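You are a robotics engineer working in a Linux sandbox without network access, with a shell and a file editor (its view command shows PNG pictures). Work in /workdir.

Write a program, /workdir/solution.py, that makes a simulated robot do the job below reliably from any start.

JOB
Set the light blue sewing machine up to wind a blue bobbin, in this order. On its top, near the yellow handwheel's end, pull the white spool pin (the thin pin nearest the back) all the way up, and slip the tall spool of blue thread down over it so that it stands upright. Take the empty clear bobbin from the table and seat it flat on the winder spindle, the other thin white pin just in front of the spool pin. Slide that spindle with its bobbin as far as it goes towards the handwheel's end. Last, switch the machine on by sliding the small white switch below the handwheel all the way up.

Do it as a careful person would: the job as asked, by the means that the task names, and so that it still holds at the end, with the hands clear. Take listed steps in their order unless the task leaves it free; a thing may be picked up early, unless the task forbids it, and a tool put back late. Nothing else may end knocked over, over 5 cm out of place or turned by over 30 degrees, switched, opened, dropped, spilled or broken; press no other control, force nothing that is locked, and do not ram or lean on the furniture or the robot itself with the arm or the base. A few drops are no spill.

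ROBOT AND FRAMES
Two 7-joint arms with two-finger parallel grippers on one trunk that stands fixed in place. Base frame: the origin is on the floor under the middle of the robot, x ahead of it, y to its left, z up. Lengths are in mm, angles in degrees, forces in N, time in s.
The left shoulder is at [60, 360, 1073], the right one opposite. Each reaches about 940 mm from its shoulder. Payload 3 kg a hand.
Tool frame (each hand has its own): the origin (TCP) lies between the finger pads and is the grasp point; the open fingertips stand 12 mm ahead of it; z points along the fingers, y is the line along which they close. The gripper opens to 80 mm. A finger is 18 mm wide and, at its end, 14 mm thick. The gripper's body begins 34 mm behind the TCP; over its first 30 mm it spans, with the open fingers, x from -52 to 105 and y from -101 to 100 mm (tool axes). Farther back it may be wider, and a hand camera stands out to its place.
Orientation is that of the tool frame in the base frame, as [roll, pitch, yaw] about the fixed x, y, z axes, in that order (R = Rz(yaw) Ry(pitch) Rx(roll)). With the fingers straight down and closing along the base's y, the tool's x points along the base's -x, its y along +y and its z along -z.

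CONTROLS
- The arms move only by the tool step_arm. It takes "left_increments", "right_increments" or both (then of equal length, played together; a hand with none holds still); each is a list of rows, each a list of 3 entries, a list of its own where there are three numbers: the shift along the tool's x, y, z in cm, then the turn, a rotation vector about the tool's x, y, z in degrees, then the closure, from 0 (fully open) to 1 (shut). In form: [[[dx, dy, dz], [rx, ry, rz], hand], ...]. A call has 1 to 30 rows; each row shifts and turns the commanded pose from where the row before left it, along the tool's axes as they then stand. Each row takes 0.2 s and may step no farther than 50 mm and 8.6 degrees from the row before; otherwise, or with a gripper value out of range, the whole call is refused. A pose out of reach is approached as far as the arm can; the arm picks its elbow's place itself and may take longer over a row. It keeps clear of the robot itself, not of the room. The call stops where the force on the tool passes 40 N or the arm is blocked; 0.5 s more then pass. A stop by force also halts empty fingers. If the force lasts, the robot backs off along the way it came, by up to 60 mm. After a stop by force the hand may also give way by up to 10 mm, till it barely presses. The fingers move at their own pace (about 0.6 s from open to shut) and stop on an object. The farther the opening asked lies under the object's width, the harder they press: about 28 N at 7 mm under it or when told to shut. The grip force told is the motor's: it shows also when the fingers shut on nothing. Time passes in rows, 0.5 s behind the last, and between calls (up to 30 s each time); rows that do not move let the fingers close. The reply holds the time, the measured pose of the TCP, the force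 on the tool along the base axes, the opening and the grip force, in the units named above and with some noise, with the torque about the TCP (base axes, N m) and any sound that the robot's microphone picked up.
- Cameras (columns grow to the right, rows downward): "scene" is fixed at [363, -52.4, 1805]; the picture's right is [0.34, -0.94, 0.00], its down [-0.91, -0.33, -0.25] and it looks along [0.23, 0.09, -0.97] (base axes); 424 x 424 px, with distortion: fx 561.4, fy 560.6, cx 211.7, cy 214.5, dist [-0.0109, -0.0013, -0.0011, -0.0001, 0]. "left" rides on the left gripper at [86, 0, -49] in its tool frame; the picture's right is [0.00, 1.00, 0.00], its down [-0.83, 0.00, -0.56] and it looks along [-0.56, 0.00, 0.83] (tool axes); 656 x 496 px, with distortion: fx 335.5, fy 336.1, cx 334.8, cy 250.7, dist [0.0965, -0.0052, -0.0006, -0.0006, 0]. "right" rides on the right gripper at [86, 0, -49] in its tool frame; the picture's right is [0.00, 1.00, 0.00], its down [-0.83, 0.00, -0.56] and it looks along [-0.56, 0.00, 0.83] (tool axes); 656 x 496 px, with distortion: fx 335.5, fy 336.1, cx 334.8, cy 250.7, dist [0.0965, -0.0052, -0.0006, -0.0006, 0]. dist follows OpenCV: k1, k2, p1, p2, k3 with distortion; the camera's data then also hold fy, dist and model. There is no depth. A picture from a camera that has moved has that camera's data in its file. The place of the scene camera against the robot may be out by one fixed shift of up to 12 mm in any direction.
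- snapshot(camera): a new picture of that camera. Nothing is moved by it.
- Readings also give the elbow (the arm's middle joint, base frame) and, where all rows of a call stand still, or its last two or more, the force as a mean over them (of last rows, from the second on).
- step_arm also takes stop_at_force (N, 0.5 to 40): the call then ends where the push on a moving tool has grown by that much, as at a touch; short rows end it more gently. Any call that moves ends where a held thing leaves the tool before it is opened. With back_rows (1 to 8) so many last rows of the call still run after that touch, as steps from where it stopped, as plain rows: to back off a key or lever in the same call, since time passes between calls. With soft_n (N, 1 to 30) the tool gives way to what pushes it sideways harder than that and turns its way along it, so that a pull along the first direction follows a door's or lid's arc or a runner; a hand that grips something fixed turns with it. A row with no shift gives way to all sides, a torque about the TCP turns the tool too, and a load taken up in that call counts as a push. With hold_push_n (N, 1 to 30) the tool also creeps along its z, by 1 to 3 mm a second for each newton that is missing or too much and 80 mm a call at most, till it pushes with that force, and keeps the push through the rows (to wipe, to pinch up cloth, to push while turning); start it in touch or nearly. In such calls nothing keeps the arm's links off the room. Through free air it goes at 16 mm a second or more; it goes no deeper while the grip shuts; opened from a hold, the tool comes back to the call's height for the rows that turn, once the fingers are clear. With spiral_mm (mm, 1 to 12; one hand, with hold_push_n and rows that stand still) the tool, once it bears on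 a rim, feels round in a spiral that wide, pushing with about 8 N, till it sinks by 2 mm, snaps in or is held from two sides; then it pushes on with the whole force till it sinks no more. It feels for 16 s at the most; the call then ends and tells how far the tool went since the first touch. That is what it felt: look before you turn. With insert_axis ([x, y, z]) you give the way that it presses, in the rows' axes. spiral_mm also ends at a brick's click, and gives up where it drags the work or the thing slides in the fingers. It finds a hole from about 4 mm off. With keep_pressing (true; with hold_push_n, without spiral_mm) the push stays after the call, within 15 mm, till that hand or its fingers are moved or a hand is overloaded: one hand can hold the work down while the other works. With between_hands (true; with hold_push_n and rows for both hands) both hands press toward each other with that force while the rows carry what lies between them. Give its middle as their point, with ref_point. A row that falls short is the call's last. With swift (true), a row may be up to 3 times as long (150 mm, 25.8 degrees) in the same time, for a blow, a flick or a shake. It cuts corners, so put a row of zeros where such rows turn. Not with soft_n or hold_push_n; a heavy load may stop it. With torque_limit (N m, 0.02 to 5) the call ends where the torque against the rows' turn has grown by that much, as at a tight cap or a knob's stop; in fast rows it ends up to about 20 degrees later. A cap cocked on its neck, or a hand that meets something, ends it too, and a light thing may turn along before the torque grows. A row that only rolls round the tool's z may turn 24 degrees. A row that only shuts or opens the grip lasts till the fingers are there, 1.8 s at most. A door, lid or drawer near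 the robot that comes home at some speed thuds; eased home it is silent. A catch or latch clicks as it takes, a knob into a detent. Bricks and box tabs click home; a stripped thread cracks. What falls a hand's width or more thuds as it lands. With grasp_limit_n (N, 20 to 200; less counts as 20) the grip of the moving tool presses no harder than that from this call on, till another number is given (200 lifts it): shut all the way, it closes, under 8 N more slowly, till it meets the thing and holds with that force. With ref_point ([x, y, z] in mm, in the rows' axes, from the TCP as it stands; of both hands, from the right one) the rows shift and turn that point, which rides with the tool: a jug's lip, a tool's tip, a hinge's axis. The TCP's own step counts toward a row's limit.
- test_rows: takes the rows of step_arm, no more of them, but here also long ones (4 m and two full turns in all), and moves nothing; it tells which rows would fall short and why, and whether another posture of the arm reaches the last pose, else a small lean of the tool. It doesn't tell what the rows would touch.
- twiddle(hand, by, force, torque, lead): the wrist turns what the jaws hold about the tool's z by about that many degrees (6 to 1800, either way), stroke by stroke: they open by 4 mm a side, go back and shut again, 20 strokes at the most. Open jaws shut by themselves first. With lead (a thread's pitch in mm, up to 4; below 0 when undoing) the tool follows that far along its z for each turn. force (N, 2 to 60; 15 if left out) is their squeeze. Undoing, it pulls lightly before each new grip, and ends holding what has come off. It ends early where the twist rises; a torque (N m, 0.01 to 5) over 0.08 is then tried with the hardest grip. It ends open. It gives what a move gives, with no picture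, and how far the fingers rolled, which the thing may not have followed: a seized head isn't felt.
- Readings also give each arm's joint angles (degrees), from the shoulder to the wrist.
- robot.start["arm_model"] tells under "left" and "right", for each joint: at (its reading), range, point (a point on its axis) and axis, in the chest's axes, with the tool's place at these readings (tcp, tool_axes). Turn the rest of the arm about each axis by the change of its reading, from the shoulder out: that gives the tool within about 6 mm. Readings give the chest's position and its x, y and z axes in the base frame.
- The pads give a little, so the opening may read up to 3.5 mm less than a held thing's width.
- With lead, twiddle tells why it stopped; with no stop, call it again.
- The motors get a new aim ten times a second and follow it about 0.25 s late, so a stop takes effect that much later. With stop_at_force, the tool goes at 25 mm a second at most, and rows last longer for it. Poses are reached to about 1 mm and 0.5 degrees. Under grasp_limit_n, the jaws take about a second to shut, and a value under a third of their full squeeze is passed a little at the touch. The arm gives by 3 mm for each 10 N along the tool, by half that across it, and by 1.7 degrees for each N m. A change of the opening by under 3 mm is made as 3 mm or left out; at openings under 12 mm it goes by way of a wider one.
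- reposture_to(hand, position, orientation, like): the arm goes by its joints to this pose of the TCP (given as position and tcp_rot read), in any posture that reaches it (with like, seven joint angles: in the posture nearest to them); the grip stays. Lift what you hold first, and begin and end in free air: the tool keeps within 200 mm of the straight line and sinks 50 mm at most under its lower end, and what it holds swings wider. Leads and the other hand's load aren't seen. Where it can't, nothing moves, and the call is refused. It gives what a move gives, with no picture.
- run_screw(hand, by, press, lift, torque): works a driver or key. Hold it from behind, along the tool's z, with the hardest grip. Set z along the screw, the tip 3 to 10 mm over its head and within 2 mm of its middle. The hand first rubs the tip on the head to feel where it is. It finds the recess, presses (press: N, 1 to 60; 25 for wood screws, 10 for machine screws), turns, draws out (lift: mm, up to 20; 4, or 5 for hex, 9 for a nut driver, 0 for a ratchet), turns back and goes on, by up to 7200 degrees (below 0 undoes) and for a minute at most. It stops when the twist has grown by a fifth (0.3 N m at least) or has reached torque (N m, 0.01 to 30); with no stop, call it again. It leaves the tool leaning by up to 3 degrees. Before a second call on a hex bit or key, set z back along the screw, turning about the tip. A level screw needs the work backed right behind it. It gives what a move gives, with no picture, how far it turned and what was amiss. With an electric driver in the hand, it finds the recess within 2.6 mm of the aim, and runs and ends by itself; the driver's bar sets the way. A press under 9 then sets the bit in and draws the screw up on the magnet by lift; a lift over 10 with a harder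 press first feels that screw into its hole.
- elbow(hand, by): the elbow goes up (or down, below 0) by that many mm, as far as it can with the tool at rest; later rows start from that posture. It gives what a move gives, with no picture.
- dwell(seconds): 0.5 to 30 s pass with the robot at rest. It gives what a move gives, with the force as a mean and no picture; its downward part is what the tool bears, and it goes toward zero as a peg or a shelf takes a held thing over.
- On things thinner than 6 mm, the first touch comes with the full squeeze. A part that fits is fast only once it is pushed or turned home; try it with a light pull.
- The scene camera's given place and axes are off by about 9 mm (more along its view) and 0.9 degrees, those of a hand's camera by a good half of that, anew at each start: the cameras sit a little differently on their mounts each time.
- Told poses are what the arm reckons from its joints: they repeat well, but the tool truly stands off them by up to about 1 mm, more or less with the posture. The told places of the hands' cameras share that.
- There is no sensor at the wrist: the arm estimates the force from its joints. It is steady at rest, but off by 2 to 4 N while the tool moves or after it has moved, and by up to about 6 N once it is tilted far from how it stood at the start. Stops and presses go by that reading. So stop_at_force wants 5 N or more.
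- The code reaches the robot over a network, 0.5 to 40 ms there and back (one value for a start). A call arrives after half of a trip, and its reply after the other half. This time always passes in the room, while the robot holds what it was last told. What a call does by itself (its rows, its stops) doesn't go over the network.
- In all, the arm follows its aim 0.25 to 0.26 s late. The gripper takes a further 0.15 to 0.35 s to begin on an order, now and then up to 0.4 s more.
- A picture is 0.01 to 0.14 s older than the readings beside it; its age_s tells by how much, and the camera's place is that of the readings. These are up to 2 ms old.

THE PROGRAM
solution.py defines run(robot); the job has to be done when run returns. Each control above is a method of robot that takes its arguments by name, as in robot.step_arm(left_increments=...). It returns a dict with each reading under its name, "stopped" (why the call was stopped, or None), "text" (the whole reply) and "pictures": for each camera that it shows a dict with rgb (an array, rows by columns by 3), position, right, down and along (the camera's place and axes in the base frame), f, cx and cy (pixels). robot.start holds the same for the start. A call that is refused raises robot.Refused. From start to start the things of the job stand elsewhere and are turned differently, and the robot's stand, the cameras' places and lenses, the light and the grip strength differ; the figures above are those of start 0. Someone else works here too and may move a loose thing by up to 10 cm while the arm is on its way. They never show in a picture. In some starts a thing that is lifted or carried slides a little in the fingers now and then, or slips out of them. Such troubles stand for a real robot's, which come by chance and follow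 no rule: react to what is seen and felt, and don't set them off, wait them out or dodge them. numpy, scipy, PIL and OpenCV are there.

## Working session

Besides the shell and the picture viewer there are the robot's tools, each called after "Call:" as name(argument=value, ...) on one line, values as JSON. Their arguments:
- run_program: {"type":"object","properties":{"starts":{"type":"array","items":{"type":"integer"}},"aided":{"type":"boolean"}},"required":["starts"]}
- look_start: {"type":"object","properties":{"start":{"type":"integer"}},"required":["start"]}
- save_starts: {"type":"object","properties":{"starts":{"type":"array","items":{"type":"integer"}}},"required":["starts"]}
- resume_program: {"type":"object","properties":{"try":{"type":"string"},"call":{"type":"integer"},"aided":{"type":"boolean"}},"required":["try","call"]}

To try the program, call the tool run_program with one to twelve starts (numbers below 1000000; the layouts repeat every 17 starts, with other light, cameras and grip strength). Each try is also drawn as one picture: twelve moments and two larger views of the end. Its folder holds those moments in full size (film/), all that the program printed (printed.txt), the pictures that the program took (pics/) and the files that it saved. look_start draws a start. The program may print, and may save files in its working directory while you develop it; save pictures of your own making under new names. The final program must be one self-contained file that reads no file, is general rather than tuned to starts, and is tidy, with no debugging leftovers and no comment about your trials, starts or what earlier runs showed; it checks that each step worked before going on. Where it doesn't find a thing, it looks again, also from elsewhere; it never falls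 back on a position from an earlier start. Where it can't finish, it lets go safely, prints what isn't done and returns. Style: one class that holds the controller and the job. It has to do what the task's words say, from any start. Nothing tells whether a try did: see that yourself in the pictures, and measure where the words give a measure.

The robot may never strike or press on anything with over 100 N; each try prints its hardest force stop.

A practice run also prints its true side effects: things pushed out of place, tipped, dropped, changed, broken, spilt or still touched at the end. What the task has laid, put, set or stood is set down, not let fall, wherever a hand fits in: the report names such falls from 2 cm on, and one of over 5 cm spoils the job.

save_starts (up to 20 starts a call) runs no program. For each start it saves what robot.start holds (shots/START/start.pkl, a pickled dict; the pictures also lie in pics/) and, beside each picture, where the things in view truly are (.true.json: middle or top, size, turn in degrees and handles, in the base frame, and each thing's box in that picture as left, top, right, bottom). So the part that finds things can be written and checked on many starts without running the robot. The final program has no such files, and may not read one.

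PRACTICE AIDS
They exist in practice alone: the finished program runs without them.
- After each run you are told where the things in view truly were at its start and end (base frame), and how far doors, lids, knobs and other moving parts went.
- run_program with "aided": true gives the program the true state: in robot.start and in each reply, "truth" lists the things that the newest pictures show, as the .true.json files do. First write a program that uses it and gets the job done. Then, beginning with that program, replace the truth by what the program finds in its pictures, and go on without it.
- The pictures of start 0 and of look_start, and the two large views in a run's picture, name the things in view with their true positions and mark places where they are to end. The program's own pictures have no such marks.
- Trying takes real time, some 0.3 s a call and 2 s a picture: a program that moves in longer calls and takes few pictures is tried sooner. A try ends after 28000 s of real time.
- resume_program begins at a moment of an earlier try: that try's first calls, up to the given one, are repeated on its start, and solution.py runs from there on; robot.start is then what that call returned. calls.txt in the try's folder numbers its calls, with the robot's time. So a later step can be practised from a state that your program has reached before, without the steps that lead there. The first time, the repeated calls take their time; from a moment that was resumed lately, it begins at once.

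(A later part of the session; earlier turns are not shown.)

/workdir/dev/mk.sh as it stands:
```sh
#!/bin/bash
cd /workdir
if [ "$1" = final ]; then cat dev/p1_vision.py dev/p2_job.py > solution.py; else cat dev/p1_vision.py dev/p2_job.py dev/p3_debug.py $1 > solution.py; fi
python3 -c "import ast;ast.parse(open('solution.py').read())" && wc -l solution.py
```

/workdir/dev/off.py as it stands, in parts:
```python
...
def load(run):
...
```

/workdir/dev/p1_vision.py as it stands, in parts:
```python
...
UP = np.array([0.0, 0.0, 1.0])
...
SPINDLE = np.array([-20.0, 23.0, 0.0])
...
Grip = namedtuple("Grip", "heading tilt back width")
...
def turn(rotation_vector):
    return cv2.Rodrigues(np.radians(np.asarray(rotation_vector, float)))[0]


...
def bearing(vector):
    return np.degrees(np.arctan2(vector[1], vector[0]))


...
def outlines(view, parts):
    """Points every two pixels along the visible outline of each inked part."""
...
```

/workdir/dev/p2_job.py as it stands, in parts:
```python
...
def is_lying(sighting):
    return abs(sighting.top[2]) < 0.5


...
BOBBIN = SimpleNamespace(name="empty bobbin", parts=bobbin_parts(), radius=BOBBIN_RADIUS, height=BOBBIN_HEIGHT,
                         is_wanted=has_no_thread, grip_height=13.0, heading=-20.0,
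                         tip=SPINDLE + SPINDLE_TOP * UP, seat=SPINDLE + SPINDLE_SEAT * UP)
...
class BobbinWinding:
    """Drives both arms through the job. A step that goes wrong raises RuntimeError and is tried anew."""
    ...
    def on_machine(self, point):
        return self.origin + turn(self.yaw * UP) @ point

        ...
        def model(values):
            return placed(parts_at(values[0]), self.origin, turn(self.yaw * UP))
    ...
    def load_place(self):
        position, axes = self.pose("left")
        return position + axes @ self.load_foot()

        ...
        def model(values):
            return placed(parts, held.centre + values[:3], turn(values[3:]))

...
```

```bash
cd /workdir && sed -n 421,830p dev/p2_job.py
```

```text
        spots = spots[has_edges(view, project(view, spots))]
        spots = spots[self.in_sight(spots, view.eye, things, 7)]
        self.others += things
        self.clutter = cKDTree(np.vstack([self.clutter.data, spots[:, :2]]))
        return found

    def sightings(self, kind):
        """Searches ever more of the table; yields clear sightings of the kind at once, doubtful ones last."""
        if not self.clutter.n:
            self.scan(self.on_table(-130, 290), 310)
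        usual = self.on_table(20, 290)
        last = np.append(self.last_held.get(kind.name, usual)[:2], usual[2])
        spots = [last] + [self.on_table(x, y) for x, y in product((-300, -130, 40, 200), (130, 330, 530))]
        spots.sort(key=lambda spot: np.linalg.norm(spot - last))
        self.others, doubtful = [], []
        for middle, height in [(usual, 190)] + [(spot, 310) for spot in spots]:
            if self.reaches("left", middle + [-0.25 * height, 0, height], tool_axes(0)):
                for sighting in self.scan(middle, height, kind):
                    if sighting.score > CLEAR_SCORE:
                        yield sighting
                    else:
                        doubtful.append(sighting)
        yield from sorted(doubtful, key=lambda item: -item.score)[:5]

    # ---- picking up and putting down

    def choose_grip(self, sighting, good_grips):
        """The grip with most room round the hand, a good one if that has room enough; None if there is none."""
        straight = bearing(sighting.centre - SHOULDERS["left"])

        def cost(grip):
            position, axes = grip_pose(sighting, grip)
            blind = not self.in_sight(sighting.centre, position + 35 * UP + axes @ CAMERA, self.others, 3)
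            return (self.hindrance(position, axes, grip.width + GRIP_PLAY) + 40 * (grip not in good_grips)
                    + 10 * blind + 3 * grip.back + abs(grip.tilt) / 3 + abs(grip.heading - straight) / 20)

        grip = min(good_grips + any_grips(sighting), key=cost)
        return grip if cost(grip) < np.inf else None

    def grasp(self, sighting, grip):
        """Comes down on a thing, watching that it is there, and lifts it; tells whether it was there."""
        kind = sighting.kind
        self.opening["left"] = grip.width + GRIP_PLAY
        self.cross(grip_pose(sighting, grip)[0] + 80 * UP, grip.heading, grip.tilt)
        for least_score, height in ((0.5, 35), (0.35, 8)):
            view = self.look("left")
            sighting = locate(view, sighting)
            if sighting.score < least_score or (shows_end_and_side(view, sighting)
                                                and not kind.is_wanted(view, sighting)):
                return False
            position, axes = grip_pose(sighting, grip)
            if self.feel("left", position + height * UP, 8, 4, axes):
                break
        else:
            if kind is SPOOL and not is_lying(sighting):
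                self.feel("left", position, 8, 2, axes)
            else:
                self.feel("left", position - 5 * UP, 6, 1.5, axes)
                self.shift("left", 0.8 * UP)
        if self.pose("left")[0][2] > position[2] + 5:
            raise RuntimeError(f"the hand met something on its way to the {kind.name}")
        self.open_to("left", 0.0)
        if not -4 < self.gap("left") - grip.width < 2:
            raise RuntimeError(f"the fingers didn't close on the {kind.name}")
        position, axes = self.pose("left")
        self.load = SimpleNamespace(kind=kind, grip=grip, centre=(sighting.centre - position) @ axes,
                                    top=sighting.top @ axes)
        self.shift("left", 30 * UP)
        return True

    def put_down(self, tilt):
        """Sets the held thing down where the table has most room, with the hand at this tilt."""
        load, kind = self.load, self.load.kind
        opening, upright = load.grip.width + GRIP_PLAY, tool_axes(0, tilt)[2] @ load.top
        depth = (kind.height / 2 * abs(upright) + kind.radius * np.sqrt(abs(1 - upright ** 2))
                 - tool_axes(0, tilt)[2] @ load.centre)

        def cost(place):
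            spot, heading = place
            axes = tool_axes(heading, tilt)
            total = (self.hindrance(spot + depth * UP, axes, opening) + np.linalg.norm(spot - start) / 30
                     + max(0, 50 - self.room(spot, self.others)) + 2 * max(0, 35 - self.clutter.query(spot[:2])[0]))
            rest = Sighting(kind, spot + kind.radius * UP, axes @ load.top)
            if is_lying(rest) and total < np.inf:
                total += min(self.hindrance(*grip_pose(rest, grip), 2 * kind.radius + GRIP_PLAY)
                             for grip in righting_grips(rest))
            return total

        start = self.pose("left")[0]
        spot, heading = min(product(square(self.on_table(-10, 320), 100, 20), range(-160, 61, 20)), key=cost)
        self.shift("left", 50 * UP, 25)
        self.cross(spot + (depth + 75) * UP, heading, tilt)
        self.feel("left", spot + (depth + 6) * UP, 8, 5)
        self.feel("left", spot + (depth - 6) * UP, 6, 1.5)
        self.let_go()

    def let_go(self):
        self.load = None
        self.open_to("left", self.gap("left") + 10)
        self.shift("left", 55 * UP, 8)

    def fetch(self, kind):
        """Finds the thing and lifts it, held so that the hand can bring it upright over its post.

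        One that lies on its side or in a tight place is first set down anew.
        """
        over_post = self.on_machine(kind.tip) + (kind.grip_height + 20) * UP
        least = self.least_tilt("left", over_post, self.yaw + kind.heading)
        mounting = [Grip(heading, least + more, 0, 2 * kind.radius)
                    for heading, more in product(range(-170, 71, 5), (0, 5, 10))]
        for _ in range(5):
            for sighting in self.sightings(kind):
                self.others = [other for other in self.others if np.linalg.norm(other.centre - sighting.centre) > 15]
                good_grips = righting_grips(sighting) if is_lying(sighting) else mounting
                grip = self.choose_grip(sighting, good_grips)
                if grip and self.grasp(sighting, grip):
                    break
            else:
                raise RuntimeError(f"the {kind.name} wasn't found within reach")
            if grip not in good_grips:
                self.put_down(grip.tilt)
            elif is_lying(sighting):
                self.put_down(TILT_BACK + TILT_AHEAD - grip.tilt)
            else:
                self.measure_load(self.look("left"))
                return
        raise RuntimeError(f"the {kind.name} can't be taken upright")

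    # ---- bringing a thing onto its post

    def load_foot(self):
        """The middle of the held thing's lower end, in the tool frame."""
        return self.load.centre - self.load.top * self.load.kind.height / 2

    def load_place(self):
        position, axes = self.pose("left")
        return position + axes @ self.load_foot()

    def measure_load(self, view):
        """Corrects how the held thing lies in the hand, where it may have slid down."""
        (position, axes), load, covers = self.pose("left"), self.load, view.covers
        held = Sighting(load.kind, position + axes @ load.centre, axes @ load.top)
        parts = placed(seen_parts(view, held), -held.centre)

        def model(values):
            return placed(parts, held.centre + values[:3], turn(values[3:]))

        view.covers = covers if load.kind is SPOOL else []
        guesses = np.outer(np.arange(-3, 0.65 * load.kind.height), [0, 0, -1, 0, 0, 0])
        values, value = fit(view, model, max(guesses, key=lambda guess: score(view, model(guess))),
                            [2, 2, 2, 2, 2, 0.1], (8, 5, 3, 2, 1.5))
        if value < 0.4:
            raise RuntimeError(f"the {load.kind.name} isn't seen in the hand")
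        view.covers = covers + [cover_of(view, np.vstack([part.points for part in model(values)]))]
        load.centre, load.top = load.centre + values[:3] @ axes, turn(values[3:]) @ held.top @ axes

    def upright_pose(self, foot):
        """The pose of the hand that holds its load upright with the lower end at foot."""
        axes = tool_axes(self.yaw + self.load.kind.heading, self.load.grip.tilt)
        axes = turn(np.degrees(np.cross(axes @ self.load.top, UP))) @ axes
        return foot - axes @ self.load_foot(), axes

    def lower(self, foot, force, stride):
        position, axes = self.upright_pose(foot)
        self.feel("left", position, force, stride, axes)

    def line_up(self):
        """Brings the load's hole over the tip of its post, both seen in the same pictures."""
        kind = self.load.kind
        position, _ = self.upright_pose(self.on_machine(kind.tip) + 35 * UP)
        self.cross(position, self.yaw + kind.heading, self.load.grip.tilt)
        for _ in range(5):
            view = self.look("left")
            self.measure_load(view)
            if not self.measure_machine(view):
                raise RuntimeError("the machine's top isn't seen where it was")
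            aim = self.on_machine(kind.tip) + 5 * UP
            miss = self.load_place() - aim
            if np.linalg.norm(miss[:2]) < 1.5 and miss[2] < 1.5:
                break
            self.lower(aim, 8, 4)

    def enter_spindle(self):
        """Taps the bobbin on the spindle's tip, each time where the hole is likeliest, till it goes on."""
        tip = self.on_machine(BOBBIN.tip)
        offsets = box(np.linspace(-2, 2, 41), np.linspace(-1.2, 1.2, 25), [0])
        chances = np.exp(-0.5 * np.sum((offsets[:, :2] / [0.6, 0.35]) ** 2, 1))
        spots = tip + offsets @ turn((self.yaw + BOBBIN.heading) * UP).T
        for _ in range(8):
            spot = spots[np.argmax(chances)]
            self.move("left", *self.upright_pose(spot + 2.5 * UP))
            self.lower(spot - 4 * UP, 8, 0.8)
            foot = self.load_place()
            if foot[2] < tip[2] - 2.5:
                return
            self.load.centre -= max(0, foot[2] - tip[2]) * UP @ self.pose("left")[1]
            chances *= 1 - 0.85 * np.exp(-(np.linalg.norm((spots - foot)[:, :2], axis=1) / 0.5) ** 4)
        raise RuntimeError("the bobbin doesn't go onto the spindle")

    def seat_load(self, over, heights, force, stride):
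        """Lowers the load along the upright through a point, and lets go once it is on its seat."""
        seat = self.on_machine(self.load.kind.seat)[2]
        for height in heights:
            self.lower(np.append(over[:2], seat + height), force, stride)
            if self.load_place()[2] > seat + max(height, 0) + 2.5:
                break
        self.measure_load(self.look("left"))
        if self.load_place()[2] > seat + 2:
            raise RuntimeError(f"the {self.load.kind.name} doesn't go down onto its seat")
        self.let_go()

    def check_pin(self):
        """Sees whether the spool is on its pin, and how far that is up."""
        self.hover("left", [0, 0, 110], -20)
        view, seat = self.look("left"), self.on_machine(SPOOL_HEIGHT / 2 * UP)
        spool = locate(view, Sighting(SPOOL, seat))
        self.spool_on = spool.score > 0.45 and np.linalg.norm(spool.centre - seat) < 3.5
        self.measure_machine(view)
        self.lift, _ = self.read_travel(view, pin_tip_parts if self.spool_on else pin_parts, PIN_TRAVEL)

    def check_spindle(self):
        """Sees whether the bobbin is on the spindle."""
        self.hover("left", SPINDLE + [0, 15, 75], -10)
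        view = self.look("left")
        _, value = self.read_travel(view, lambda raised: loaded_spindle_parts(self.slide, raised), SPINDLE_TOP - 5)
        self.bobbin_on = value > 0.45

    # ---- the steps of the job

    def read_lift(self):
        self.hover("right", [10, 10, 80], 0)
        self.lift, _ = self.read_travel(self.view_of_machine("right"), pin_parts, PIN_TRAVEL)

    def raise_pin(self):
        if self.origin is None:
            self.find_machine()
        self.read_lift()
        self.opening["right"] = 20.0
        axes = tool_axes(self.yaw - 15)
        self.move("right", self.on_machine([0, 0, 75]), axes)
        self.settle("right", self.on_machine((self.lift + 32) * UP), axes)
        self.view_of_machine("right")
        self.feel("right", self.on_machine((self.lift + 14.5) * UP), 8, 3, axes)
        self.open_to("right", 0.0)
        if not 2.5 < self.gap("right") < 6.5:
            raise RuntimeError("the fingers didn't close on the spool pin")
        top = self.pose("right")[0] + (PIN_TRAVEL - self.lift) * UP
        if self.lift < PIN_TRAVEL - 4:
            self.feel("right", top - 3 * UP, 12, 3)
        self.feel("right", top + 3 * UP, 6, 0.5)
        self.open_to("right", 20.0)
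        self.shift("right", 25 * UP)
        self.lift = PIN_TRAVEL
        self.read_lift()
        if self.lift < PIN_TRAVEL - 1:
            raise RuntimeError("the spool pin isn't all the way up")
        self.park("right")

    def mount_spool(self):
        if SPOOL.name in self.last_held:
            self.check_pin()
        if not self.spool_on:
            if self.lift < PIN_TRAVEL - 1:
                self.park("left")
                self.raise_pin()
            self.fetch(SPOOL)
            self.line_up()
            self.seat_load(self.origin, (46, 38, 26, 14, 3, -2), 6, 1.5)
            self.check_pin()
        if not self.spool_on:
            raise RuntimeError("the spool doesn't stand on the pin")
        if self.lift < PIN_TRAVEL - 2:
            heading = self.yaw + SPOOL.heading
            grip = Grip(heading, self.least_tilt("left", self.on_machine(60 * UP), heading), 0, 2 * SPOOL_RADIUS)
            self.grasp(Sighting(SPOOL, self.on_machine(SPOOL_HEIGHT / 2 * UP)), grip)
            raise RuntimeError("the spool pushed the pin down")

    def mount_bobbin(self):
        if BOBBIN.name in self.last_held:
            self.check_spindle()
        if not self.bobbin_on:
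            self.fetch(BOBBIN)
            self.line_up()
            self.enter_spindle()
            self.seat_load(self.load_place(), (7, -2), 8, 1)
            self.check_spindle()
        if not self.bobbin_on:
            raise RuntimeError("the bobbin isn't on the spindle")
        self.park("left")

    def slide_winder(self):
        self.hover("right", SPINDLE + [10, 10, 80], 0)
        self.view_of_machine("right")
        self.opening["right"] = 9.0
        axes = tool_axes(self.yaw - 49)
        self.move("right", self.on_machine(SPINDLE + 75 * UP), axes)
        self.settle("right", self.on_machine(SPINDLE + [-self.slide, 0, 50]), axes)
        self.view_of_machine("right")
        touch = self.on_machine(SPINDLE + [-self.slide, 0, SPINDLE_SEAT + BOBBIN_HEIGHT + FINGER_TIP])
        self.feel("right", touch + 6 * UP, 8, 3, axes)
        self.feel("right", touch - 4 * UP, 6, 1)
        if abs(self.pose("right")[0][2] - touch[2]) > 2.5:
            raise RuntimeError("the fingers don't find the bobbin on its seat")
        self.shift("right", 0.9 * UP)
        self.open_to("right", 0.0)
        if not 2.5 < self.gap("right") < 6.5:
            raise RuntimeError("the fingers didn't close on the spindle")
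        self.feel("right", self.pose("right")[0] - turn(self.yaw * UP) @ [WINDER_TRAVEL + 3, 0, 0], 7, 0.5)
        self.open_to("right", 14.0)
        self.shift("right", 45 * UP, 8)
        self.hover("right", SPINDLE + [0, 20, 75], 0)
        travel, _ = self.read_travel(self.view_of_machine("right"), loaded_spindle_parts, WINDER_TRAVEL)
        if travel < WINDER_TRAVEL - 0.6:
            raise RuntimeError("the spindle isn't all the way over")

    def read_switch(self):
        view = self.look("right")
        axes = turn(self.yaw * UP)

        def model(values):
            return placed(switch_parts(values[3]), values[:3], axes)

        tries = [(*best_shift(view, model([*self.origin, travel]), self.on_machine(SWITCH), 6, axes[:, 0]), travel)
                 for travel in np.linspace(0, SWITCH_TRAVEL, 11)]
        _, shift, travel = max(tries, key=lambda item: item[0])
        values, value = fit(view, model, [*(self.origin + shift), travel], [0.5, 2, 2, 1])
        if value < 0.5:
            raise RuntimeError("the switch isn't seen")
        self.origin = values[:3]
        return values[3]

    def switch_on(self):
        """Pushes the knob up with the edge of one fingertip, which keeps the hand beside the handwheel."""
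        axes = tool_axes(self.yaw, 55)
        self.opening["right"] = 40.0
        edge = axes @ [-FINGER_HALF_WIDTH, -self.opening["right"] / 2 - 5, FINGER_TIP]
        under = SWITCH + [-2.3, 0, -11]
        self.rise("right", self.origin[2] + 75)
        self.move("right", self.on_machine([-170, 80, 80]), tool_axes(self.yaw, 30))
        self.move("right", self.on_machine([-125, 82, -120]), axes)
        self.read_switch()
        self.settle("right", self.on_machine(under - [15, 0, 0]) - edge, axes)
        self.read_switch()
        self.feel("right", self.on_machine(under) - edge, 6, 2, axes)
        self.feel("right", self.aims["right"] + (SWITCH_TRAVEL + 10) * UP, 8, 1)
        self.shift("right", -2 * UP)
        self.move("right", self.on_machine([-125, 82, -120]), axes, 10)
        travel = self.read_switch()
        self.move("right", self.on_machine([-170, 80, 80]), tool_axes(self.yaw, 30))
        if travel < SWITCH_TRAVEL - 0.7:
            raise RuntimeError("the switch isn't all the way up")
        self.park("right")

    # ---- the whole job

    def start_up(self):
        for hand in SHOULDERS:
            self.calibrate(hand)

    def withdraw(self):
        """Puts down what is carried, and takes both hands clear of the work."""
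        if self.load:
            self.put_down(self.load.grip.tilt)
        for hand in SHOULDERS:
            if self.opening[hand] == 0:
                self.open_to(hand, self.gap(hand) + 8)
            position, axes = self.pose(hand)
            if hand == "right" and self.origin is not None and position[2] < self.origin[2]:
                self.shift(hand, -70 * axes[:, 2])
            if np.linalg.norm(position - SHOULDERS[hand] - PARKED) > 20:
                self.park(hand)

    def attempt(self, step):
        """Tries a step till it works, each time from a clear start; tells whether it did."""
        for tries in range(6):
            try:
                if tries:
                    self.withdraw()
                step()
                return True
            except (RuntimeError, self.robot.Refused) as reason:
                print("Setback:", reason)
        return False

    def run(self):
        steps = [(self.start_up, "the cameras aren't checked"),
                 (self.raise_pin, "the spool pin isn't up"),
                 (self.mount_spool, "the spool isn't on its pin"),
                 (self.mount_bobbin, "the bobbin isn't on the spindle"),
                 (self.slide_winder, "the spindle isn't slid over"),
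                 (self.switch_on, "the machine isn't switched on")]
        for index, (step, _) in enumerate(steps):
            if not self.attempt(step):
                self.attempt(self.withdraw)
                print("Not done:", "; ".join(missing for _, missing in steps[index:]))
                return
        print("The machine is set up to wind the bobbin.")


def run(robot):
    BobbinWinding(robot).run()
```

```bash
cd /workdir && cat dev/p3_debug.py dev/off2.py dev/t2.py dev/show.py dev/sum.sh; ls runs/011_start15 runs/011_start15/pics | head -60
```

```text
# ================= debug wrappers (not in the final program)
import pickle, sys, time, traceback
np.set_printoptions(precision=2, suppress=True, linewidth=220)
_job = None
_log = open('debug.txt', 'w', buffering=1)
_print = print
def print(*a, **k):
    if str(a[0]).startswith(('Setback', 'Not done')) or k: _print(_job.robot.n, *a, **k)
    _print(*a, file=_log)
def _short(a):
    if isinstance(a, SimpleNamespace): return getattr(a, 'name', 'view')
    if isinstance(a, np.ndarray) and a.shape == (3, 3): return 'h%.0f/t%.1f' % (bearing(-a[:, 0]), np.degrees(np.arccos(-a[2, 2])))
    if isinstance(a, list) and a and isinstance(a[0], tuple): return ' '.join('%s(%.0f,%.0f)' % (k.name[0], c[0], c[1]) for c, k in a)
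    if isinstance(a, (list, tuple)) and a and isinstance(a[0], (tuple, np.ndarray, list)): return '[' + ' '.join(map(_short, a)) + ']'
    if isinstance(a, tuple): return '(' + ' '.join(map(_short, a)) + ')'
    if isinstance(a, (float, np.floating)): return '%.2f' % a
    if callable(a): return ''
    return str(a)
def _wrap(name, arm=False):
    f = getattr(BobbinWinding, name)
    def g(self, *a, **k):
        try: r = f(self, *a, **k)
        except RuntimeError as e:
            print('  !', name, ' '.join(map(_short, a)), e); raise
        extra = ''
        if arm:
            h = a[0]; s = self.state
            extra = '| at %s F %s gap %s %s' % (s[h + '_position'], s[h + '_contact_force'], s[h + '_finger_gap'], (s['stopped'] or '')[:17])
        print('%3d %6.1f' % (self.robot.n, self.state['clock']), name, ' '.join(map(_short, a)), '->', _short(r), extra)
        return r
    setattr(BobbinWinding, name, g)
for _n in ('feel', 'open_to'): _wrap(_n, True)
_lower = BobbinWinding.lower
def lower(self, foot, *a):
    r = _lower(self, foot, *a)
    post = self.on_machine(SPINDLE if self.load.thing is BOBBIN else np.zeros(3))
    print('      foot', self.load.thing.name, (self.load_place() - post) @ turn(self.load.thing.heading * UP))
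    return r
BobbinWinding.lower = lower
for _n in dir(BobbinWinding):
    if _n.split('_')[0] in ('read', 'survey', 'choose', 'search', 'find', 'is'): _wrap(_n)
_fit = fit
def fit(view, model, guess, spread, *a):
    values, value = _fit(view, model, guess, spread, *a)
    who = sys._getframe(1).f_code.co_name
    if who != 'calibrate' and sys._getframe(2).f_code.co_name not in ('survey',) and who != 'search_view':
        print('      fit', who, 'pic', view.n, values, '%.2f' % value)
        L = outlines(view, model(values))
        if L: view.marks.append(np.vstack([l.pixels for l in L]))
    return values, value
_make = make_view
_views = []
def make_view(picture):
    v = _make(picture); v.n = _job.robot.n; v.marks = []; v.raw = np.asarray(picture['rgb']); 
    for old in _views: old.fields = {}; old.rgb = None
    _views.append(v); v.state = {k: x for k, x in _job.state.items() if k not in ('pictures', 'text', 'arm_model')}
    return v
class _Counted:
    def __init__(s, r): s.r = r; s.n = 0; s.start = r.start; s.Refused = r.Refused
    def __getattr__(s, name):
        def call(**k):
            s.n += 1; rep = getattr(s.r, name)(**k)
            if rep.get('heard') or (rep.get('stopped') and 'as much as was asked' not in rep['stopped']): print('%3d' % s.n, name, 'EVENT', rep.get('heard'), rep.get('stopped'))
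            return rep
        return call
def run(robot):
    global _job
    _job = BobbinWinding(_Counted(robot))
    try:
        globals().get('_main', BobbinWinding.run)(_job)
    except Exception:
        traceback.print_exc(file=sys.stdout); traceback.print_exc(file=_log)
    print('camera errors', {h: (np.median(e, 0), np.std(e, 0)) for h, e in _job.camera_errors.items() if e})
    for v in _views: v.fields = {}; v.rgb = None
    pickle.dump([{k: x for k, x in vars(v).items() if k != 'raw'} for v in _views], open('views.pkl', 'wb'))
exec(open('dev/p1_vision.py').read()+open('dev/p2_job.py').read())
import pickle, glob, time
np.set_printoptions(precision=2,suppress=True,linewidth=200)
def views(run):
    V={v['n']:v for v in pickle.load(open(run+'/views.pkl','rb'))}
    fs=sorted(glob.glob(f'{run}/pics/*.png'),key=lambda f:int(f.split('/')[-1].split('_')[0]))[-len(V):]
    out={}
    for (n,v),f in zip(V.items(),fs):
        v=SimpleNamespace(**v); v.file=f; out[n]=v
    return out
def ready(v):
    v.rgb=cv2.GaussianBlur(cv2.imread(v.file)[:,:,::-1].astype(np.float32),(0,0),0.7); v.fields={}
    v.covers=[c if isinstance(c,tuple) else cover_of(v,c) for c in v.covers[:4]]; return v
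def draw(v,parts,c=None,k=3,S=320,txt=''):
    L=outlines(v,parts); P=np.vstack([l.pixels for l in L]) if L else np.zeros((1,2))
    if c is None: c=P.mean(0)
    im=cv2.warpAffine(np.clip(v.rgb[:,:,::-1],0,255).astype(np.uint8),np.array([[k,0,S/2-k*c[0]],[0,k,S/2-k*c[1]]]),(S,S),flags=cv2.INTER_CUBIC)
    for x,y in np.round((P-c)*k+S/2).astype(int): cv2.circle(im,(int(x),int(y)),0,(0,0,255),-1)
    cv2.putText(im,txt,(3,12),0,0.4,(0,0,255),1)
    return im
def sheet(ims,cols,out='dev/a.png'):
    ims=list(ims)
    while len(ims)%cols: ims.append(np.zeros_like(ims[0]))
    cv2.imwrite(out,np.vstack([np.hstack(ims[i:i+cols]) for i in range(0,len(ims),cols)]))
def fake(origin,yaw=0.0):
    j=BobbinWinding.__new__(BobbinWinding); j.origin=np.array(origin,float); j.yaw=yaw; j.lift=32; j.slide=0; j.spool_on=True; j.bobbin_on=False; j.load=None; j.others=[]; j.clutter=cKDTree(np.empty((0,2))); j.last_held={}
    return j
exec(open('dev/off2.py').read())
import json,sys
from multiprocessing import Pool
cv2.setNumThreads(1)
def truth(k):
    T=[]
    for f in glob.glob(f'shots/{k%17}/pics/*.true.json'): T+=json.load(open(f))['things']
    g=lambda n:[np.array(t.get('centre',t.get('top')),float) for t in T if t['name']==n]
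    return g('spool pin seat')[0]
def one(a):
    run,n=a; k=int(run.split('start')[1]); V=views(run); v=ready(V[n]); j=fake(truth(k)); out=[]
    P=np.array(v.state['left_position']); h=P[2]-750; middle=np.array([P[0]+0.25*h,P[1],750])
    t=time.time()
    for kind in (SPOOL,BOBBIN):
        j.last_held={kind.name:1}
        f=j.read_table(v,middle,kind)
        out.append(kind.name[0]+': '+' '.join('(%.0f,%.0f%s %.2f)'%(*s.centre[:2],' L%.0f'%bearing(s.top) if is_lying(s) else '',s.score) for s in f))
    return '%s %d h%.0f %.0fs %s clutter %d'%(run[-7:],n,h,time.time()-t,' | '.join(out),j.clutter.n/2)
if __name__=='__main__':
    jobs=[]
    for run in sorted(glob.glob('runs/011_*')):
        V=views(run)
        ns=[n for n,v in V.items() if 'left' in v.file and v.state['left_finger_gap']>78 and v.state['left_position'][2]<1040 and n>20]
        jobs+=[(run,n) for n in (ns[:7] if run[-2:] in('15',) else ns[:6] if run[-2:] in ('13','28') else ns[:2])]
    print(len(jobs))
    with Pool(8) as p:
        for r in p.imap(one,jobs): print(r)
# show.py run cols size k  n[,cx,cy] ...   (marks drawn unless n starts with 'r')
import sys,pickle,cv2,numpy as np,glob
run=sys.argv[1]; cols=int(sys.argv[2]); S=int(sys.argv[3]); k=float(sys.argv[4]); ims=[]
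def one(run,a):
    V={v['n']:v for v in pickle.load(open(run+'/views.pkl','rb'))}
    raw=a[0]=='r'; p=a.lstrip('r').split(','); n=int(p[0]); v=V[n]
    f=sorted(glob.glob(f'{run}/pics/*.png'),key=lambda f:int(f.split('/')[-1].split('_')[0]))[-len(V):][list(V).index(n)]; im=cv2.imread(f)
    P=np.vstack(v['marks']) if v['marks'] else np.array([[328.,248]])
    c=np.array(p[1:3],float) if len(p)>1 else (P.min(0)+P.max(0))/2
    im=cv2.warpAffine(im,np.array([[k,0,S/2-k*c[0]],[0,k,S/2-k*c[1]]]),(S,S),flags=cv2.INTER_CUBIC)
    if not raw:
        for x,y in np.round((P-c)*k+S/2).astype(int): cv2.circle(im,(int(x),int(y)),0,(0,0,255),-1)
    cv2.putText(im,run.split('/')[-1]+' '+str(n)+' '+f.split('/')[-1],(3,12),0,0.4,(0,0,255),1); return im
for a in sys.argv[5:]:
    if a.startswith('runs/'): run=a
    else: ims.append(one(run,a))
while len(ims)%cols: ims.append(np.zeros_like(ims[0]))
cv2.imwrite('dev/a.png',np.vstack([np.hstack(ims[i:i+cols]) for i in range(0,len(ims),cols)]))
#!/bin/bash
# one-line-per-event summary of the runs with this number
for r in /workdir/runs/$1_*; do echo "== $(basename $r)"; grep -E "Setback|Not done|EVENT.* (stopped|thud)|Traceback|Error|choose_grip|foot empty|read_travel view|read_switch  |set up" $r/debug.txt | sed -E 's/ +/ /g; s/^ ?[0-9]+ [0-9.]+ //; s/read_travel view/trav/; s/read_switch/sw/; s/choose_grip/grip/; s/foot empty bobbin/f/' | cut -c1-170 | tr '\n' '|' ; echo; done
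runs/011_start15:
calls.txt
debug.txt
film
film.png
pics
printed.txt
solution.py
views.pkl

runs/011_start15/pics:
000_left.json
000_left.png
000_right.json
000_right.png
000_scene.json
000_scene.png
003_left.json
003_left.png
007_right.json
007_right.png
008_scene.json
008_scene.png
011_right.json
011_right.png
015_right.json
015_right.png
022_right.json
022_right.png
034_right.json
034_right.png
040_left.json
040_left.png
045_left.json
045_left.png
048_left.json
048_left.png
062_left.json
062_left.png
066_left.json
066_left.png
070_left.json
070_left.png
074_left.json
074_left.png
078_left.json
078_left.png
082_left.json
082_left.png
086_left.json
086_left.png
092_left.json
092_left.png
096_left.json
096_left.png
100_left.json
100_left.png
103_left.json
103_left.png
107_left.json
```

```bash
cd /workdir && cat > dev/p3_debug.py <<'EOF'


# ================= debug wrappers (not in the final program)
import pickle, sys, time, traceback
np.set_printoptions(precision=2, suppress=True, linewidth=220)
_job = None
_log = open('debug.txt', 'w', buffering=1)
_print = print
def print(*a, **k):
    if str(a[0]).startswith(('Setback', 'Not done')) or k: _print(_job.robot.n, *a, **k)
    _print(*a, file=_log)
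def _short(a):
    if isinstance(a, Sighting): return '%s(%.0f,%.0f,%.0f%s %.2f)' % (a.kind.name[0], *a.centre, ' L%.0f' % bearing(a.top) if is_lying(a) else '', a.score)
    if isinstance(a, Grip): return 'Grip(h%.0f t%.0f b%.0f w%.0f)' % a
    if isinstance(a, SimpleNamespace): return getattr(a, 'name', 'view%s' % getattr(a, 'n', ''))
    if isinstance(a, np.ndarray) and a.shape == (3, 3): return 'h%.0f/t%.1f' % (bearing(-a[:, 0]), np.degrees(np.arccos(-a[2, 2])))
    if isinstance(a, list) and a and isinstance(a[0], Grip): return '[grips]'
    if isinstance(a, list): return '[' + ' '.join(map(_short, a)) + ']'
    if isinstance(a, tuple): return '(' + ' '.join(map(_short, a)) + ')'
    if isinstance(a, (float, np.floating)): return '%.2f' % a
    if callable(a): return ''
    return str(a)
def _wrap(name, arm=False):
    f = getattr(BobbinWinding, name)
    def g(self, *a, **k):
        t = time.process_time()
        try: r = f(self, *a, **k)
        except RuntimeError as e:
            print('  !', name, ' '.join(map(_short, a)), e); raise
        extra = ''
        if arm:
            h = a[0]; s = self.state
            extra = '| at %s F %s gap %s %s' % (s[h + '_position'], s[h + '_contact_force'], s[h + '_finger_gap'], (s['stopped'] or '')[:17])
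        if name == 'read_table': extra = 'others %s clutter %d' % (_short(self.others), self.clutter.n)
        if name == 'check_pin': extra = 'on %s lift %.1f' % (self.spool_on, self.lift)
        if name == 'check_spindle': extra = 'on %s' % self.bobbin_on
        if name == 'measure_load': extra = 'centre %s top %s' % (self.load.centre, self.load.top)
        t = time.process_time() - t
        print('%3d %6.1f' % (self.robot.n, self.state['clock']), name, ' '.join(map(_short, a)), '->', _short(r), extra, 'cpu %.1f' % t if t > 1 else '')
        return r
    setattr(BobbinWinding, name, g)
for _n in ('feel', 'open_to'): _wrap(_n, True)
_lower = BobbinWinding.lower
def lower(self, foot, *a):
    r = _lower(self, foot, *a)
    post = self.on_machine(SPINDLE if self.load.kind is BOBBIN else np.zeros(3))
    print('      foot', self.load.kind.name, (self.load_place() - post) @ turn(self.load.kind.heading * UP))
    return r
BobbinWinding.lower = lower
for _n in dir(BobbinWinding):
    if _n.split('_')[0] in ('read', 'choose', 'search', 'find', 'check', 'grasp', 'put', 'cross') and _n != 'check_load' or _n == 'measure_load': _wrap(_n)
_fit = fit
def fit(view, model, guess, spread, *a):
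    values, value = _fit(view, model, guess, spread, *a)
    names = []; fr = sys._getframe(1)
    while fr: names.append(fr.f_code.co_name); fr = fr.f_back
    if not {'note_camera_error', 'seek', 'search_view'} & set(names):
        print('      fit', names[0], 'pic', view.n, values, '%.2f' % value)
        L = outlines(view, model(values))
        if L: view.marks.append(np.vstack([l.pixels for l in L]))
    return values, value
_make = make_view
_views = []
def make_view(picture):
    v = _make(picture); v.n = _job.robot.n; v.marks = []
    for old in _views[:-4]: old.fields = {}; old.rgb = None
    _views.append(v); v.state = {k: x for k, x in _job.state.items() if k not in ('pictures', 'text', 'arm_model')}
    v.origin = _job.origin; v.yaw = _job.yaw
    return v
class _Counted:
    def __init__(s, r): s.r = r; s.n = 0; s.start = r.start; s.Refused = r.Refused
    def __getattr__(s, name):
        def call(**k):
            s.n += 1; rep = getattr(s.r, name)(**k)
            if rep.get('heard') or (rep.get('stopped') and 'as much as was asked' not in rep['stopped']): print('%3d' % s.n, name, 'EVENT', rep.get('heard'), rep.get('stopped'))
            return rep
        return call
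def run(robot):
    global _job
    _job = BobbinWinding(_Counted(robot))
    try:
        globals().get('_main', BobbinWinding.run)(_job)
    except Exception:
        traceback.print_exc(file=sys.stdout); traceback.print_exc(file=_log)
    print('camera errors', {h: (np.median(e, 0), np.std(e, 0)) for h, e in _job.camera_errors.items() if e})
    for v in _views: v.fields = {}; v.rgb = None
    pickle.dump([vars(v) for v in _views], open('views.pkl', 'wb'))
EOF
dev/mk.sh
```

```text
1283 solution.py
```

Call:
run_program(starts=[0,15,7])

```text
start 0: the program ran to its end; ended at 207 s after 158 calls; force stops 0; side effects: none; picture: runs/013_start0/film.png
truly, at the start (base frame, mm): spool pin middle [650.0, -117.0, 978.0], slid to -0.0 (shut 0.0, open 32.0); thread spool middle [645.0, 151.0, 772.0], turned 108.0 degrees; spool pin seat top [650.0, -117.0, 986.0], turned -180.0 degrees; empty bobbin middle [745.0, 207.0, 756.0], turned 53.0 degrees; winder spindle seat top [630.0, -94.0, 990.0], turned -180.0 degrees; power switch middle [587.0, -59.0, 853.0], slid to -0.0 (shut 0.0, open 10.0); winder spindle middle [630.0, -94.0, 995.0], turned to -0.0 degrees (shut 0.0, open 360.0); handwheel middle [580.0, -87.0, 940.0], turned to -0.0 degrees (shut 0.0, open 360.0); stitch dial middle [726.0, -30.0, 947.0], turned to 40.0 degrees (shut 0.0, open 280.0); sewing machine middle [727.0, -87.0, 875.0], turned -180.0 degrees; power plug middle [580.0, -107.0, 802.0], turned -90.0 degrees; pedal plug middle [582.0, -65.0, 809.0], turned -90.0 degrees; reverse lever middle [645.0, -37.0, 851.0], slid to -0.0 (shut 0.0, open 12.0); tension dial middle [783.0, -46.0, 954.0], turned to 80.0 degrees (shut 0.0, open 160.0); presser foot lever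 middle [799.0, -159.0, 885.0], turned to -0.0 degrees (shut 0.0, open 55.0); thread spool middle [575.0, 190.0, 772.0], turned 180.0 degrees
truly, at the end (base frame, mm): spool pin middle [650.0, -117.0, 1010.0], slid to 32.0 (shut 0.0, open 32.0); thread spool middle [650.0, -117.0, 1008.0], turned 80.0 degrees; spool pin seat top [650.0, -117.0, 986.0], turned 180.0 degrees; empty bobbin middle [625.0, -94.0, 996.0], turned 101.0 degrees; winder spindle seat top [624.0, -94.0, 990.0], turned 180.0 degrees; power switch middle [587.0, -59.0, 863.0], slid to 10.0 (shut 0.0, open 10.0); winder spindle middle [624.0, -94.0, 995.0], turned to 2.0 degrees (shut 0.0, open 360.0); handwheel middle [580.0, -87.0, 940.0], turned to 0.0 degrees (shut 0.0, open 360.0); button dish middle [340.0, 390.0, 760.0], turned -180.0 degrees
truly, parts that move: spool pin slides from 0 (shut) to 32 (open) mm: -0 at the start, -0 to 32 on the way, 32 at the end; power switch slides from 0 (shut) to 10 (open) mm: -0 at the start, -0 to 10 on the way, 10 at the end; winder spindle turns from 0 (shut) to 360 (open) degrees: -0 at the start, -0.2 to 2.6 on the way, 2 at the end; handwheel turns from 0 (shut) to 360 (open) degrees: -0 at the start, -0 to -0 on the way, 0 at the end; stitch dial turns from 0 (shut) to 280 (open) degrees: 40 at the start, 40 to 40 on the way, 40 at the end; reverse lever slides from 0 (shut) to 12 (open) mm: -0 at the start, -0 to -0 on the way, -0 at the end; tension dial turns from 0 (shut) to 160 (open) degrees: 80 at the start, 80 to 80 on the way, 80 at the end; presser foot lever turns from 0 (shut) to 55 (open) degrees: -0 at the start, -0 to -0 on the way, -0 at the end

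start 15: the program ran to its end; ended at 595 s after 342 calls; force stops 0; side effects: none; picture: runs/013_start15/film.png
truly, at the start (base frame, mm): spool pin middle [650.0, -167.0, 978.0], slid to -0.0 (shut 0.0, open 32.0); thread spool middle [655.0, 115.0, 772.0], turned 156.0 degrees; spool pin seat top [650.0, -167.0, 986.0], turned -180.0 degrees; empty bobbin middle [735.0, 130.0, 756.0], turned 90.0 degrees; winder spindle seat top [630.0, -144.0, 990.0], turned -180.0 degrees; power switch middle [587.0, -109.0, 853.0], slid to -0.0 (shut 0.0, open 10.0); winder spindle middle [630.0, -144.0, 995.0], turned to -0.0 degrees (shut 0.0, open 360.0); handwheel middle [580.0, -137.0, 940.0], turned to -0.0 degrees (shut 0.0, open 360.0); stitch dial middle [726.0, -80.0, 947.0], turned to 40.0 degrees (shut 0.0, open 280.0); tension dial middle [783.0, -96.0, 954.0], turned to 80.0 degrees (shut 0.0, open 160.0); thread spool middle [575.0, 140.0, 772.0], turned 180.0 degrees; reverse lever middle [645.0, -87.0, 851.0], slid to -0.0 (shut 0.0, open 12.0); thread spool middle [700.0, 75.0, 772.0], turned -180.0 degrees; sewing machine middle [727.0, -137.0, 875.0], turned -180.0 degrees; pedal tread middle [509.0, 17.0, 772.0], turned to -0.0 degrees (shut 0.0, open 7.0); foot pedal middle [506.0, 13.0, 761.0], turned 147.0 degrees
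truly, at the end (base frame, mm): thread spool middle [650.0, -166.0, 1008.0], turned -98.0 degrees; spool pin seat top [650.0, -167.0, 986.0], turned 180.0 degrees; empty bobbin middle [624.0, -144.0, 996.0], turned 53.0 degrees; winder spindle seat top [624.0, -144.0, 990.0], turned 180.0 degrees; power switch middle [587.0, -109.0, 863.0], slid to 10.0 (shut 0.0, open 10.0); winder spindle middle [624.0, -144.0, 995.0], turned to -1.3 degrees (shut 0.0, open 360.0); handwheel middle [580.0, -137.0, 940.0], turned to 0.0 degrees (shut 0.0, open 360.0); button dish middle [340.0, 340.0, 760.0], turned -180.0 degrees
truly, parts that move: spool pin slides from 0 (shut) to 32 (open) mm: -0 at the start, -0 to 32 on the way, 32 at the end; power switch slides from 0 (shut) to 10 (open) mm: -0 at the start, -0 to 10 on the way, 10 at the end; winder spindle turns from 0 (shut) to 360 (open) degrees: -0 at the start, -2.2 to -0 on the way, -1.3 at the end; handwheel turns from 0 (shut) to 360 (open) degrees: -0 at the start, -0 to -0 on the way, 0 at the end; stitch dial turns from 0 (shut) to 280 (open) degrees: 40 at the start, 40 to 40 on the way, 40 at the end; tension dial turns from 0 (shut) to 160 (open) degrees: 80 at the start, 80 to 80 on the way, 80 at the end; reverse lever slides from 0 (shut) to 12 (open) mm: -0 at the start, -0 to -0 on the way, -0 at the end; pedal tread turns from 0 (shut) to 7 (open) degrees: -0 at the start, -0 to -0 on the way, -0 at the end
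110 Setback: the spool pushed the pin down
140 Setback: the blue spool slipped out

start 7: the program ran to its end; ended at 966 s after 471 calls; force stops 0; side effects: spool blue is still touched; power switch was not taken as far as it goes; picture: runs/013_start7/film.png
truly, at the start (base frame, mm): spool pin middle [650.0, -167.0, 978.0], slid to -0.0 (shut 0.0, open 32.0); thread spool middle [635.0, 100.0, 772.0], turned -180.0 degrees; spool pin seat top [650.0, -167.0, 986.0], turned -180.0 degrees; empty bobbin middle [740.0, 127.0, 756.0], turned -10.0 degrees; winder spindle seat top [630.0, -144.0, 990.0], turned -180.0 degrees; power switch middle [587.0, -109.0, 853.0], slid to -0.0 (shut 0.0, open 10.0); winder spindle middle [630.0, -144.0, 995.0], turned to -0.0 degrees (shut 0.0, open 360.0); handwheel middle [580.0, -137.0, 940.0], turned to -0.0 degrees (shut 0.0, open 360.0); stitch dial middle [726.0, -80.0, 947.0], turned to 40.0 degrees (shut 0.0, open 280.0)
truly, at the end (base frame, mm): spool pin middle [650.0, -167.0, 1010.0], slid to 31.9 (shut 0.0, open 32.0); thread spool middle [634.0, -148.0, 1117.0], turned -57.0 degrees; spool pin seat top [650.0, -167.0, 986.0], turned -180.0 degrees; empty bobbin middle [740.0, 127.0, 756.0], turned -10.0 degrees; winder spindle seat top [630.0, -144.0, 990.0], turned -180.0 degrees; power switch middle [587.0, -109.0, 853.0], slid to -0.0 (shut 0.0, open 10.0); winder spindle middle [630.0, -144.0, 995.0], turned to -0.0 degrees (shut 0.0, open 360.0); handwheel middle [580.0, -137.0, 940.0], turned to 0.0 degrees (shut 0.0, open 360.0); stitch dial middle [726.0, -80.0, 947.0], turned to 40.0 degrees (shut 0.0, open 280.0); tension dial middle [783.0, -95.0, 954.0], turned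 to 80.0 degrees (shut 0.0, open 160.0); sewing machine middle [727.0, -136.0, 875.0], turned -180.0 degrees; reverse lever middle [644.0, -87.0, 851.0], slid to -0.0 (shut 0.0, open 12.0); presser foot lever middle [799.0, -209.0, 885.0], turned to -0.0 degrees (shut 0.0, open 55.0); pedal plug middle [582.0, -115.0, 809.0], turned -90.0 degrees; presser foot middle [800.0, -162.0, 843.0], slid to -0.0 (shut 0.0, open 8.0); power plug middle [580.0, -157.0, 802.0], turned -90.0 degrees
truly, parts that move: spool pin slides from 0 (shut) to 32 (open) mm: -0 at the start, -0 to 32 on the way, 31.9 at the end; power switch slides from 0 (shut) to 10 (open) mm: -0 at the start, -0 to -0 on the way, -0 at the end; winder spindle turns from 0 (shut) to 360 (open) degrees: -0 at the start, -0 to -0 on the way, -0 at the end; handwheel turns from 0 (shut) to 360 (open) degrees: -0 at the start, -0 to -0 on the way, 0 at the end; stitch dial turns from 0 (shut) to 280 (open) degrees: 40 at the start, 40 to 40 on the way, 40 at the end; tension dial turns from 0 (shut) to 160 (open) degrees: 80 at the start, 80 to 80 on the way, 80 at the end; reverse lever slides from 0 (shut) to 12 (open) mm: -0 at the start, -0 to -0 on the way, -0 at the end; presser foot lever turns from 0 (shut) to 55 (open) degrees: -0 at the start, -0 to -0 on the way, -0 at the end
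96 Setback: the spool pushed the pin down
126 Setback: the blue spool slipped out
279 Setback: the blue spool can't be taken upright
422 Setback: the blue spool can't be taken upright
464 Setback: the blue spool doesn't go down onto its seat
465 Setback: the left arm can't reach its aim
466 Setback: the left arm can't reach its aim
467 Setback: the left arm can't reach its aim
468 Setback: the left arm can't reach its aim
469 Setback: the left arm can't reach its aim
470 Setback: the left arm can't reach its aim
471 Setback: the left arm can't reach its aim
471 Not done: the spool isn't on its pin; the bobbin isn't on the spindle; the spindle isn't slid over; the machine isn't switched on
```

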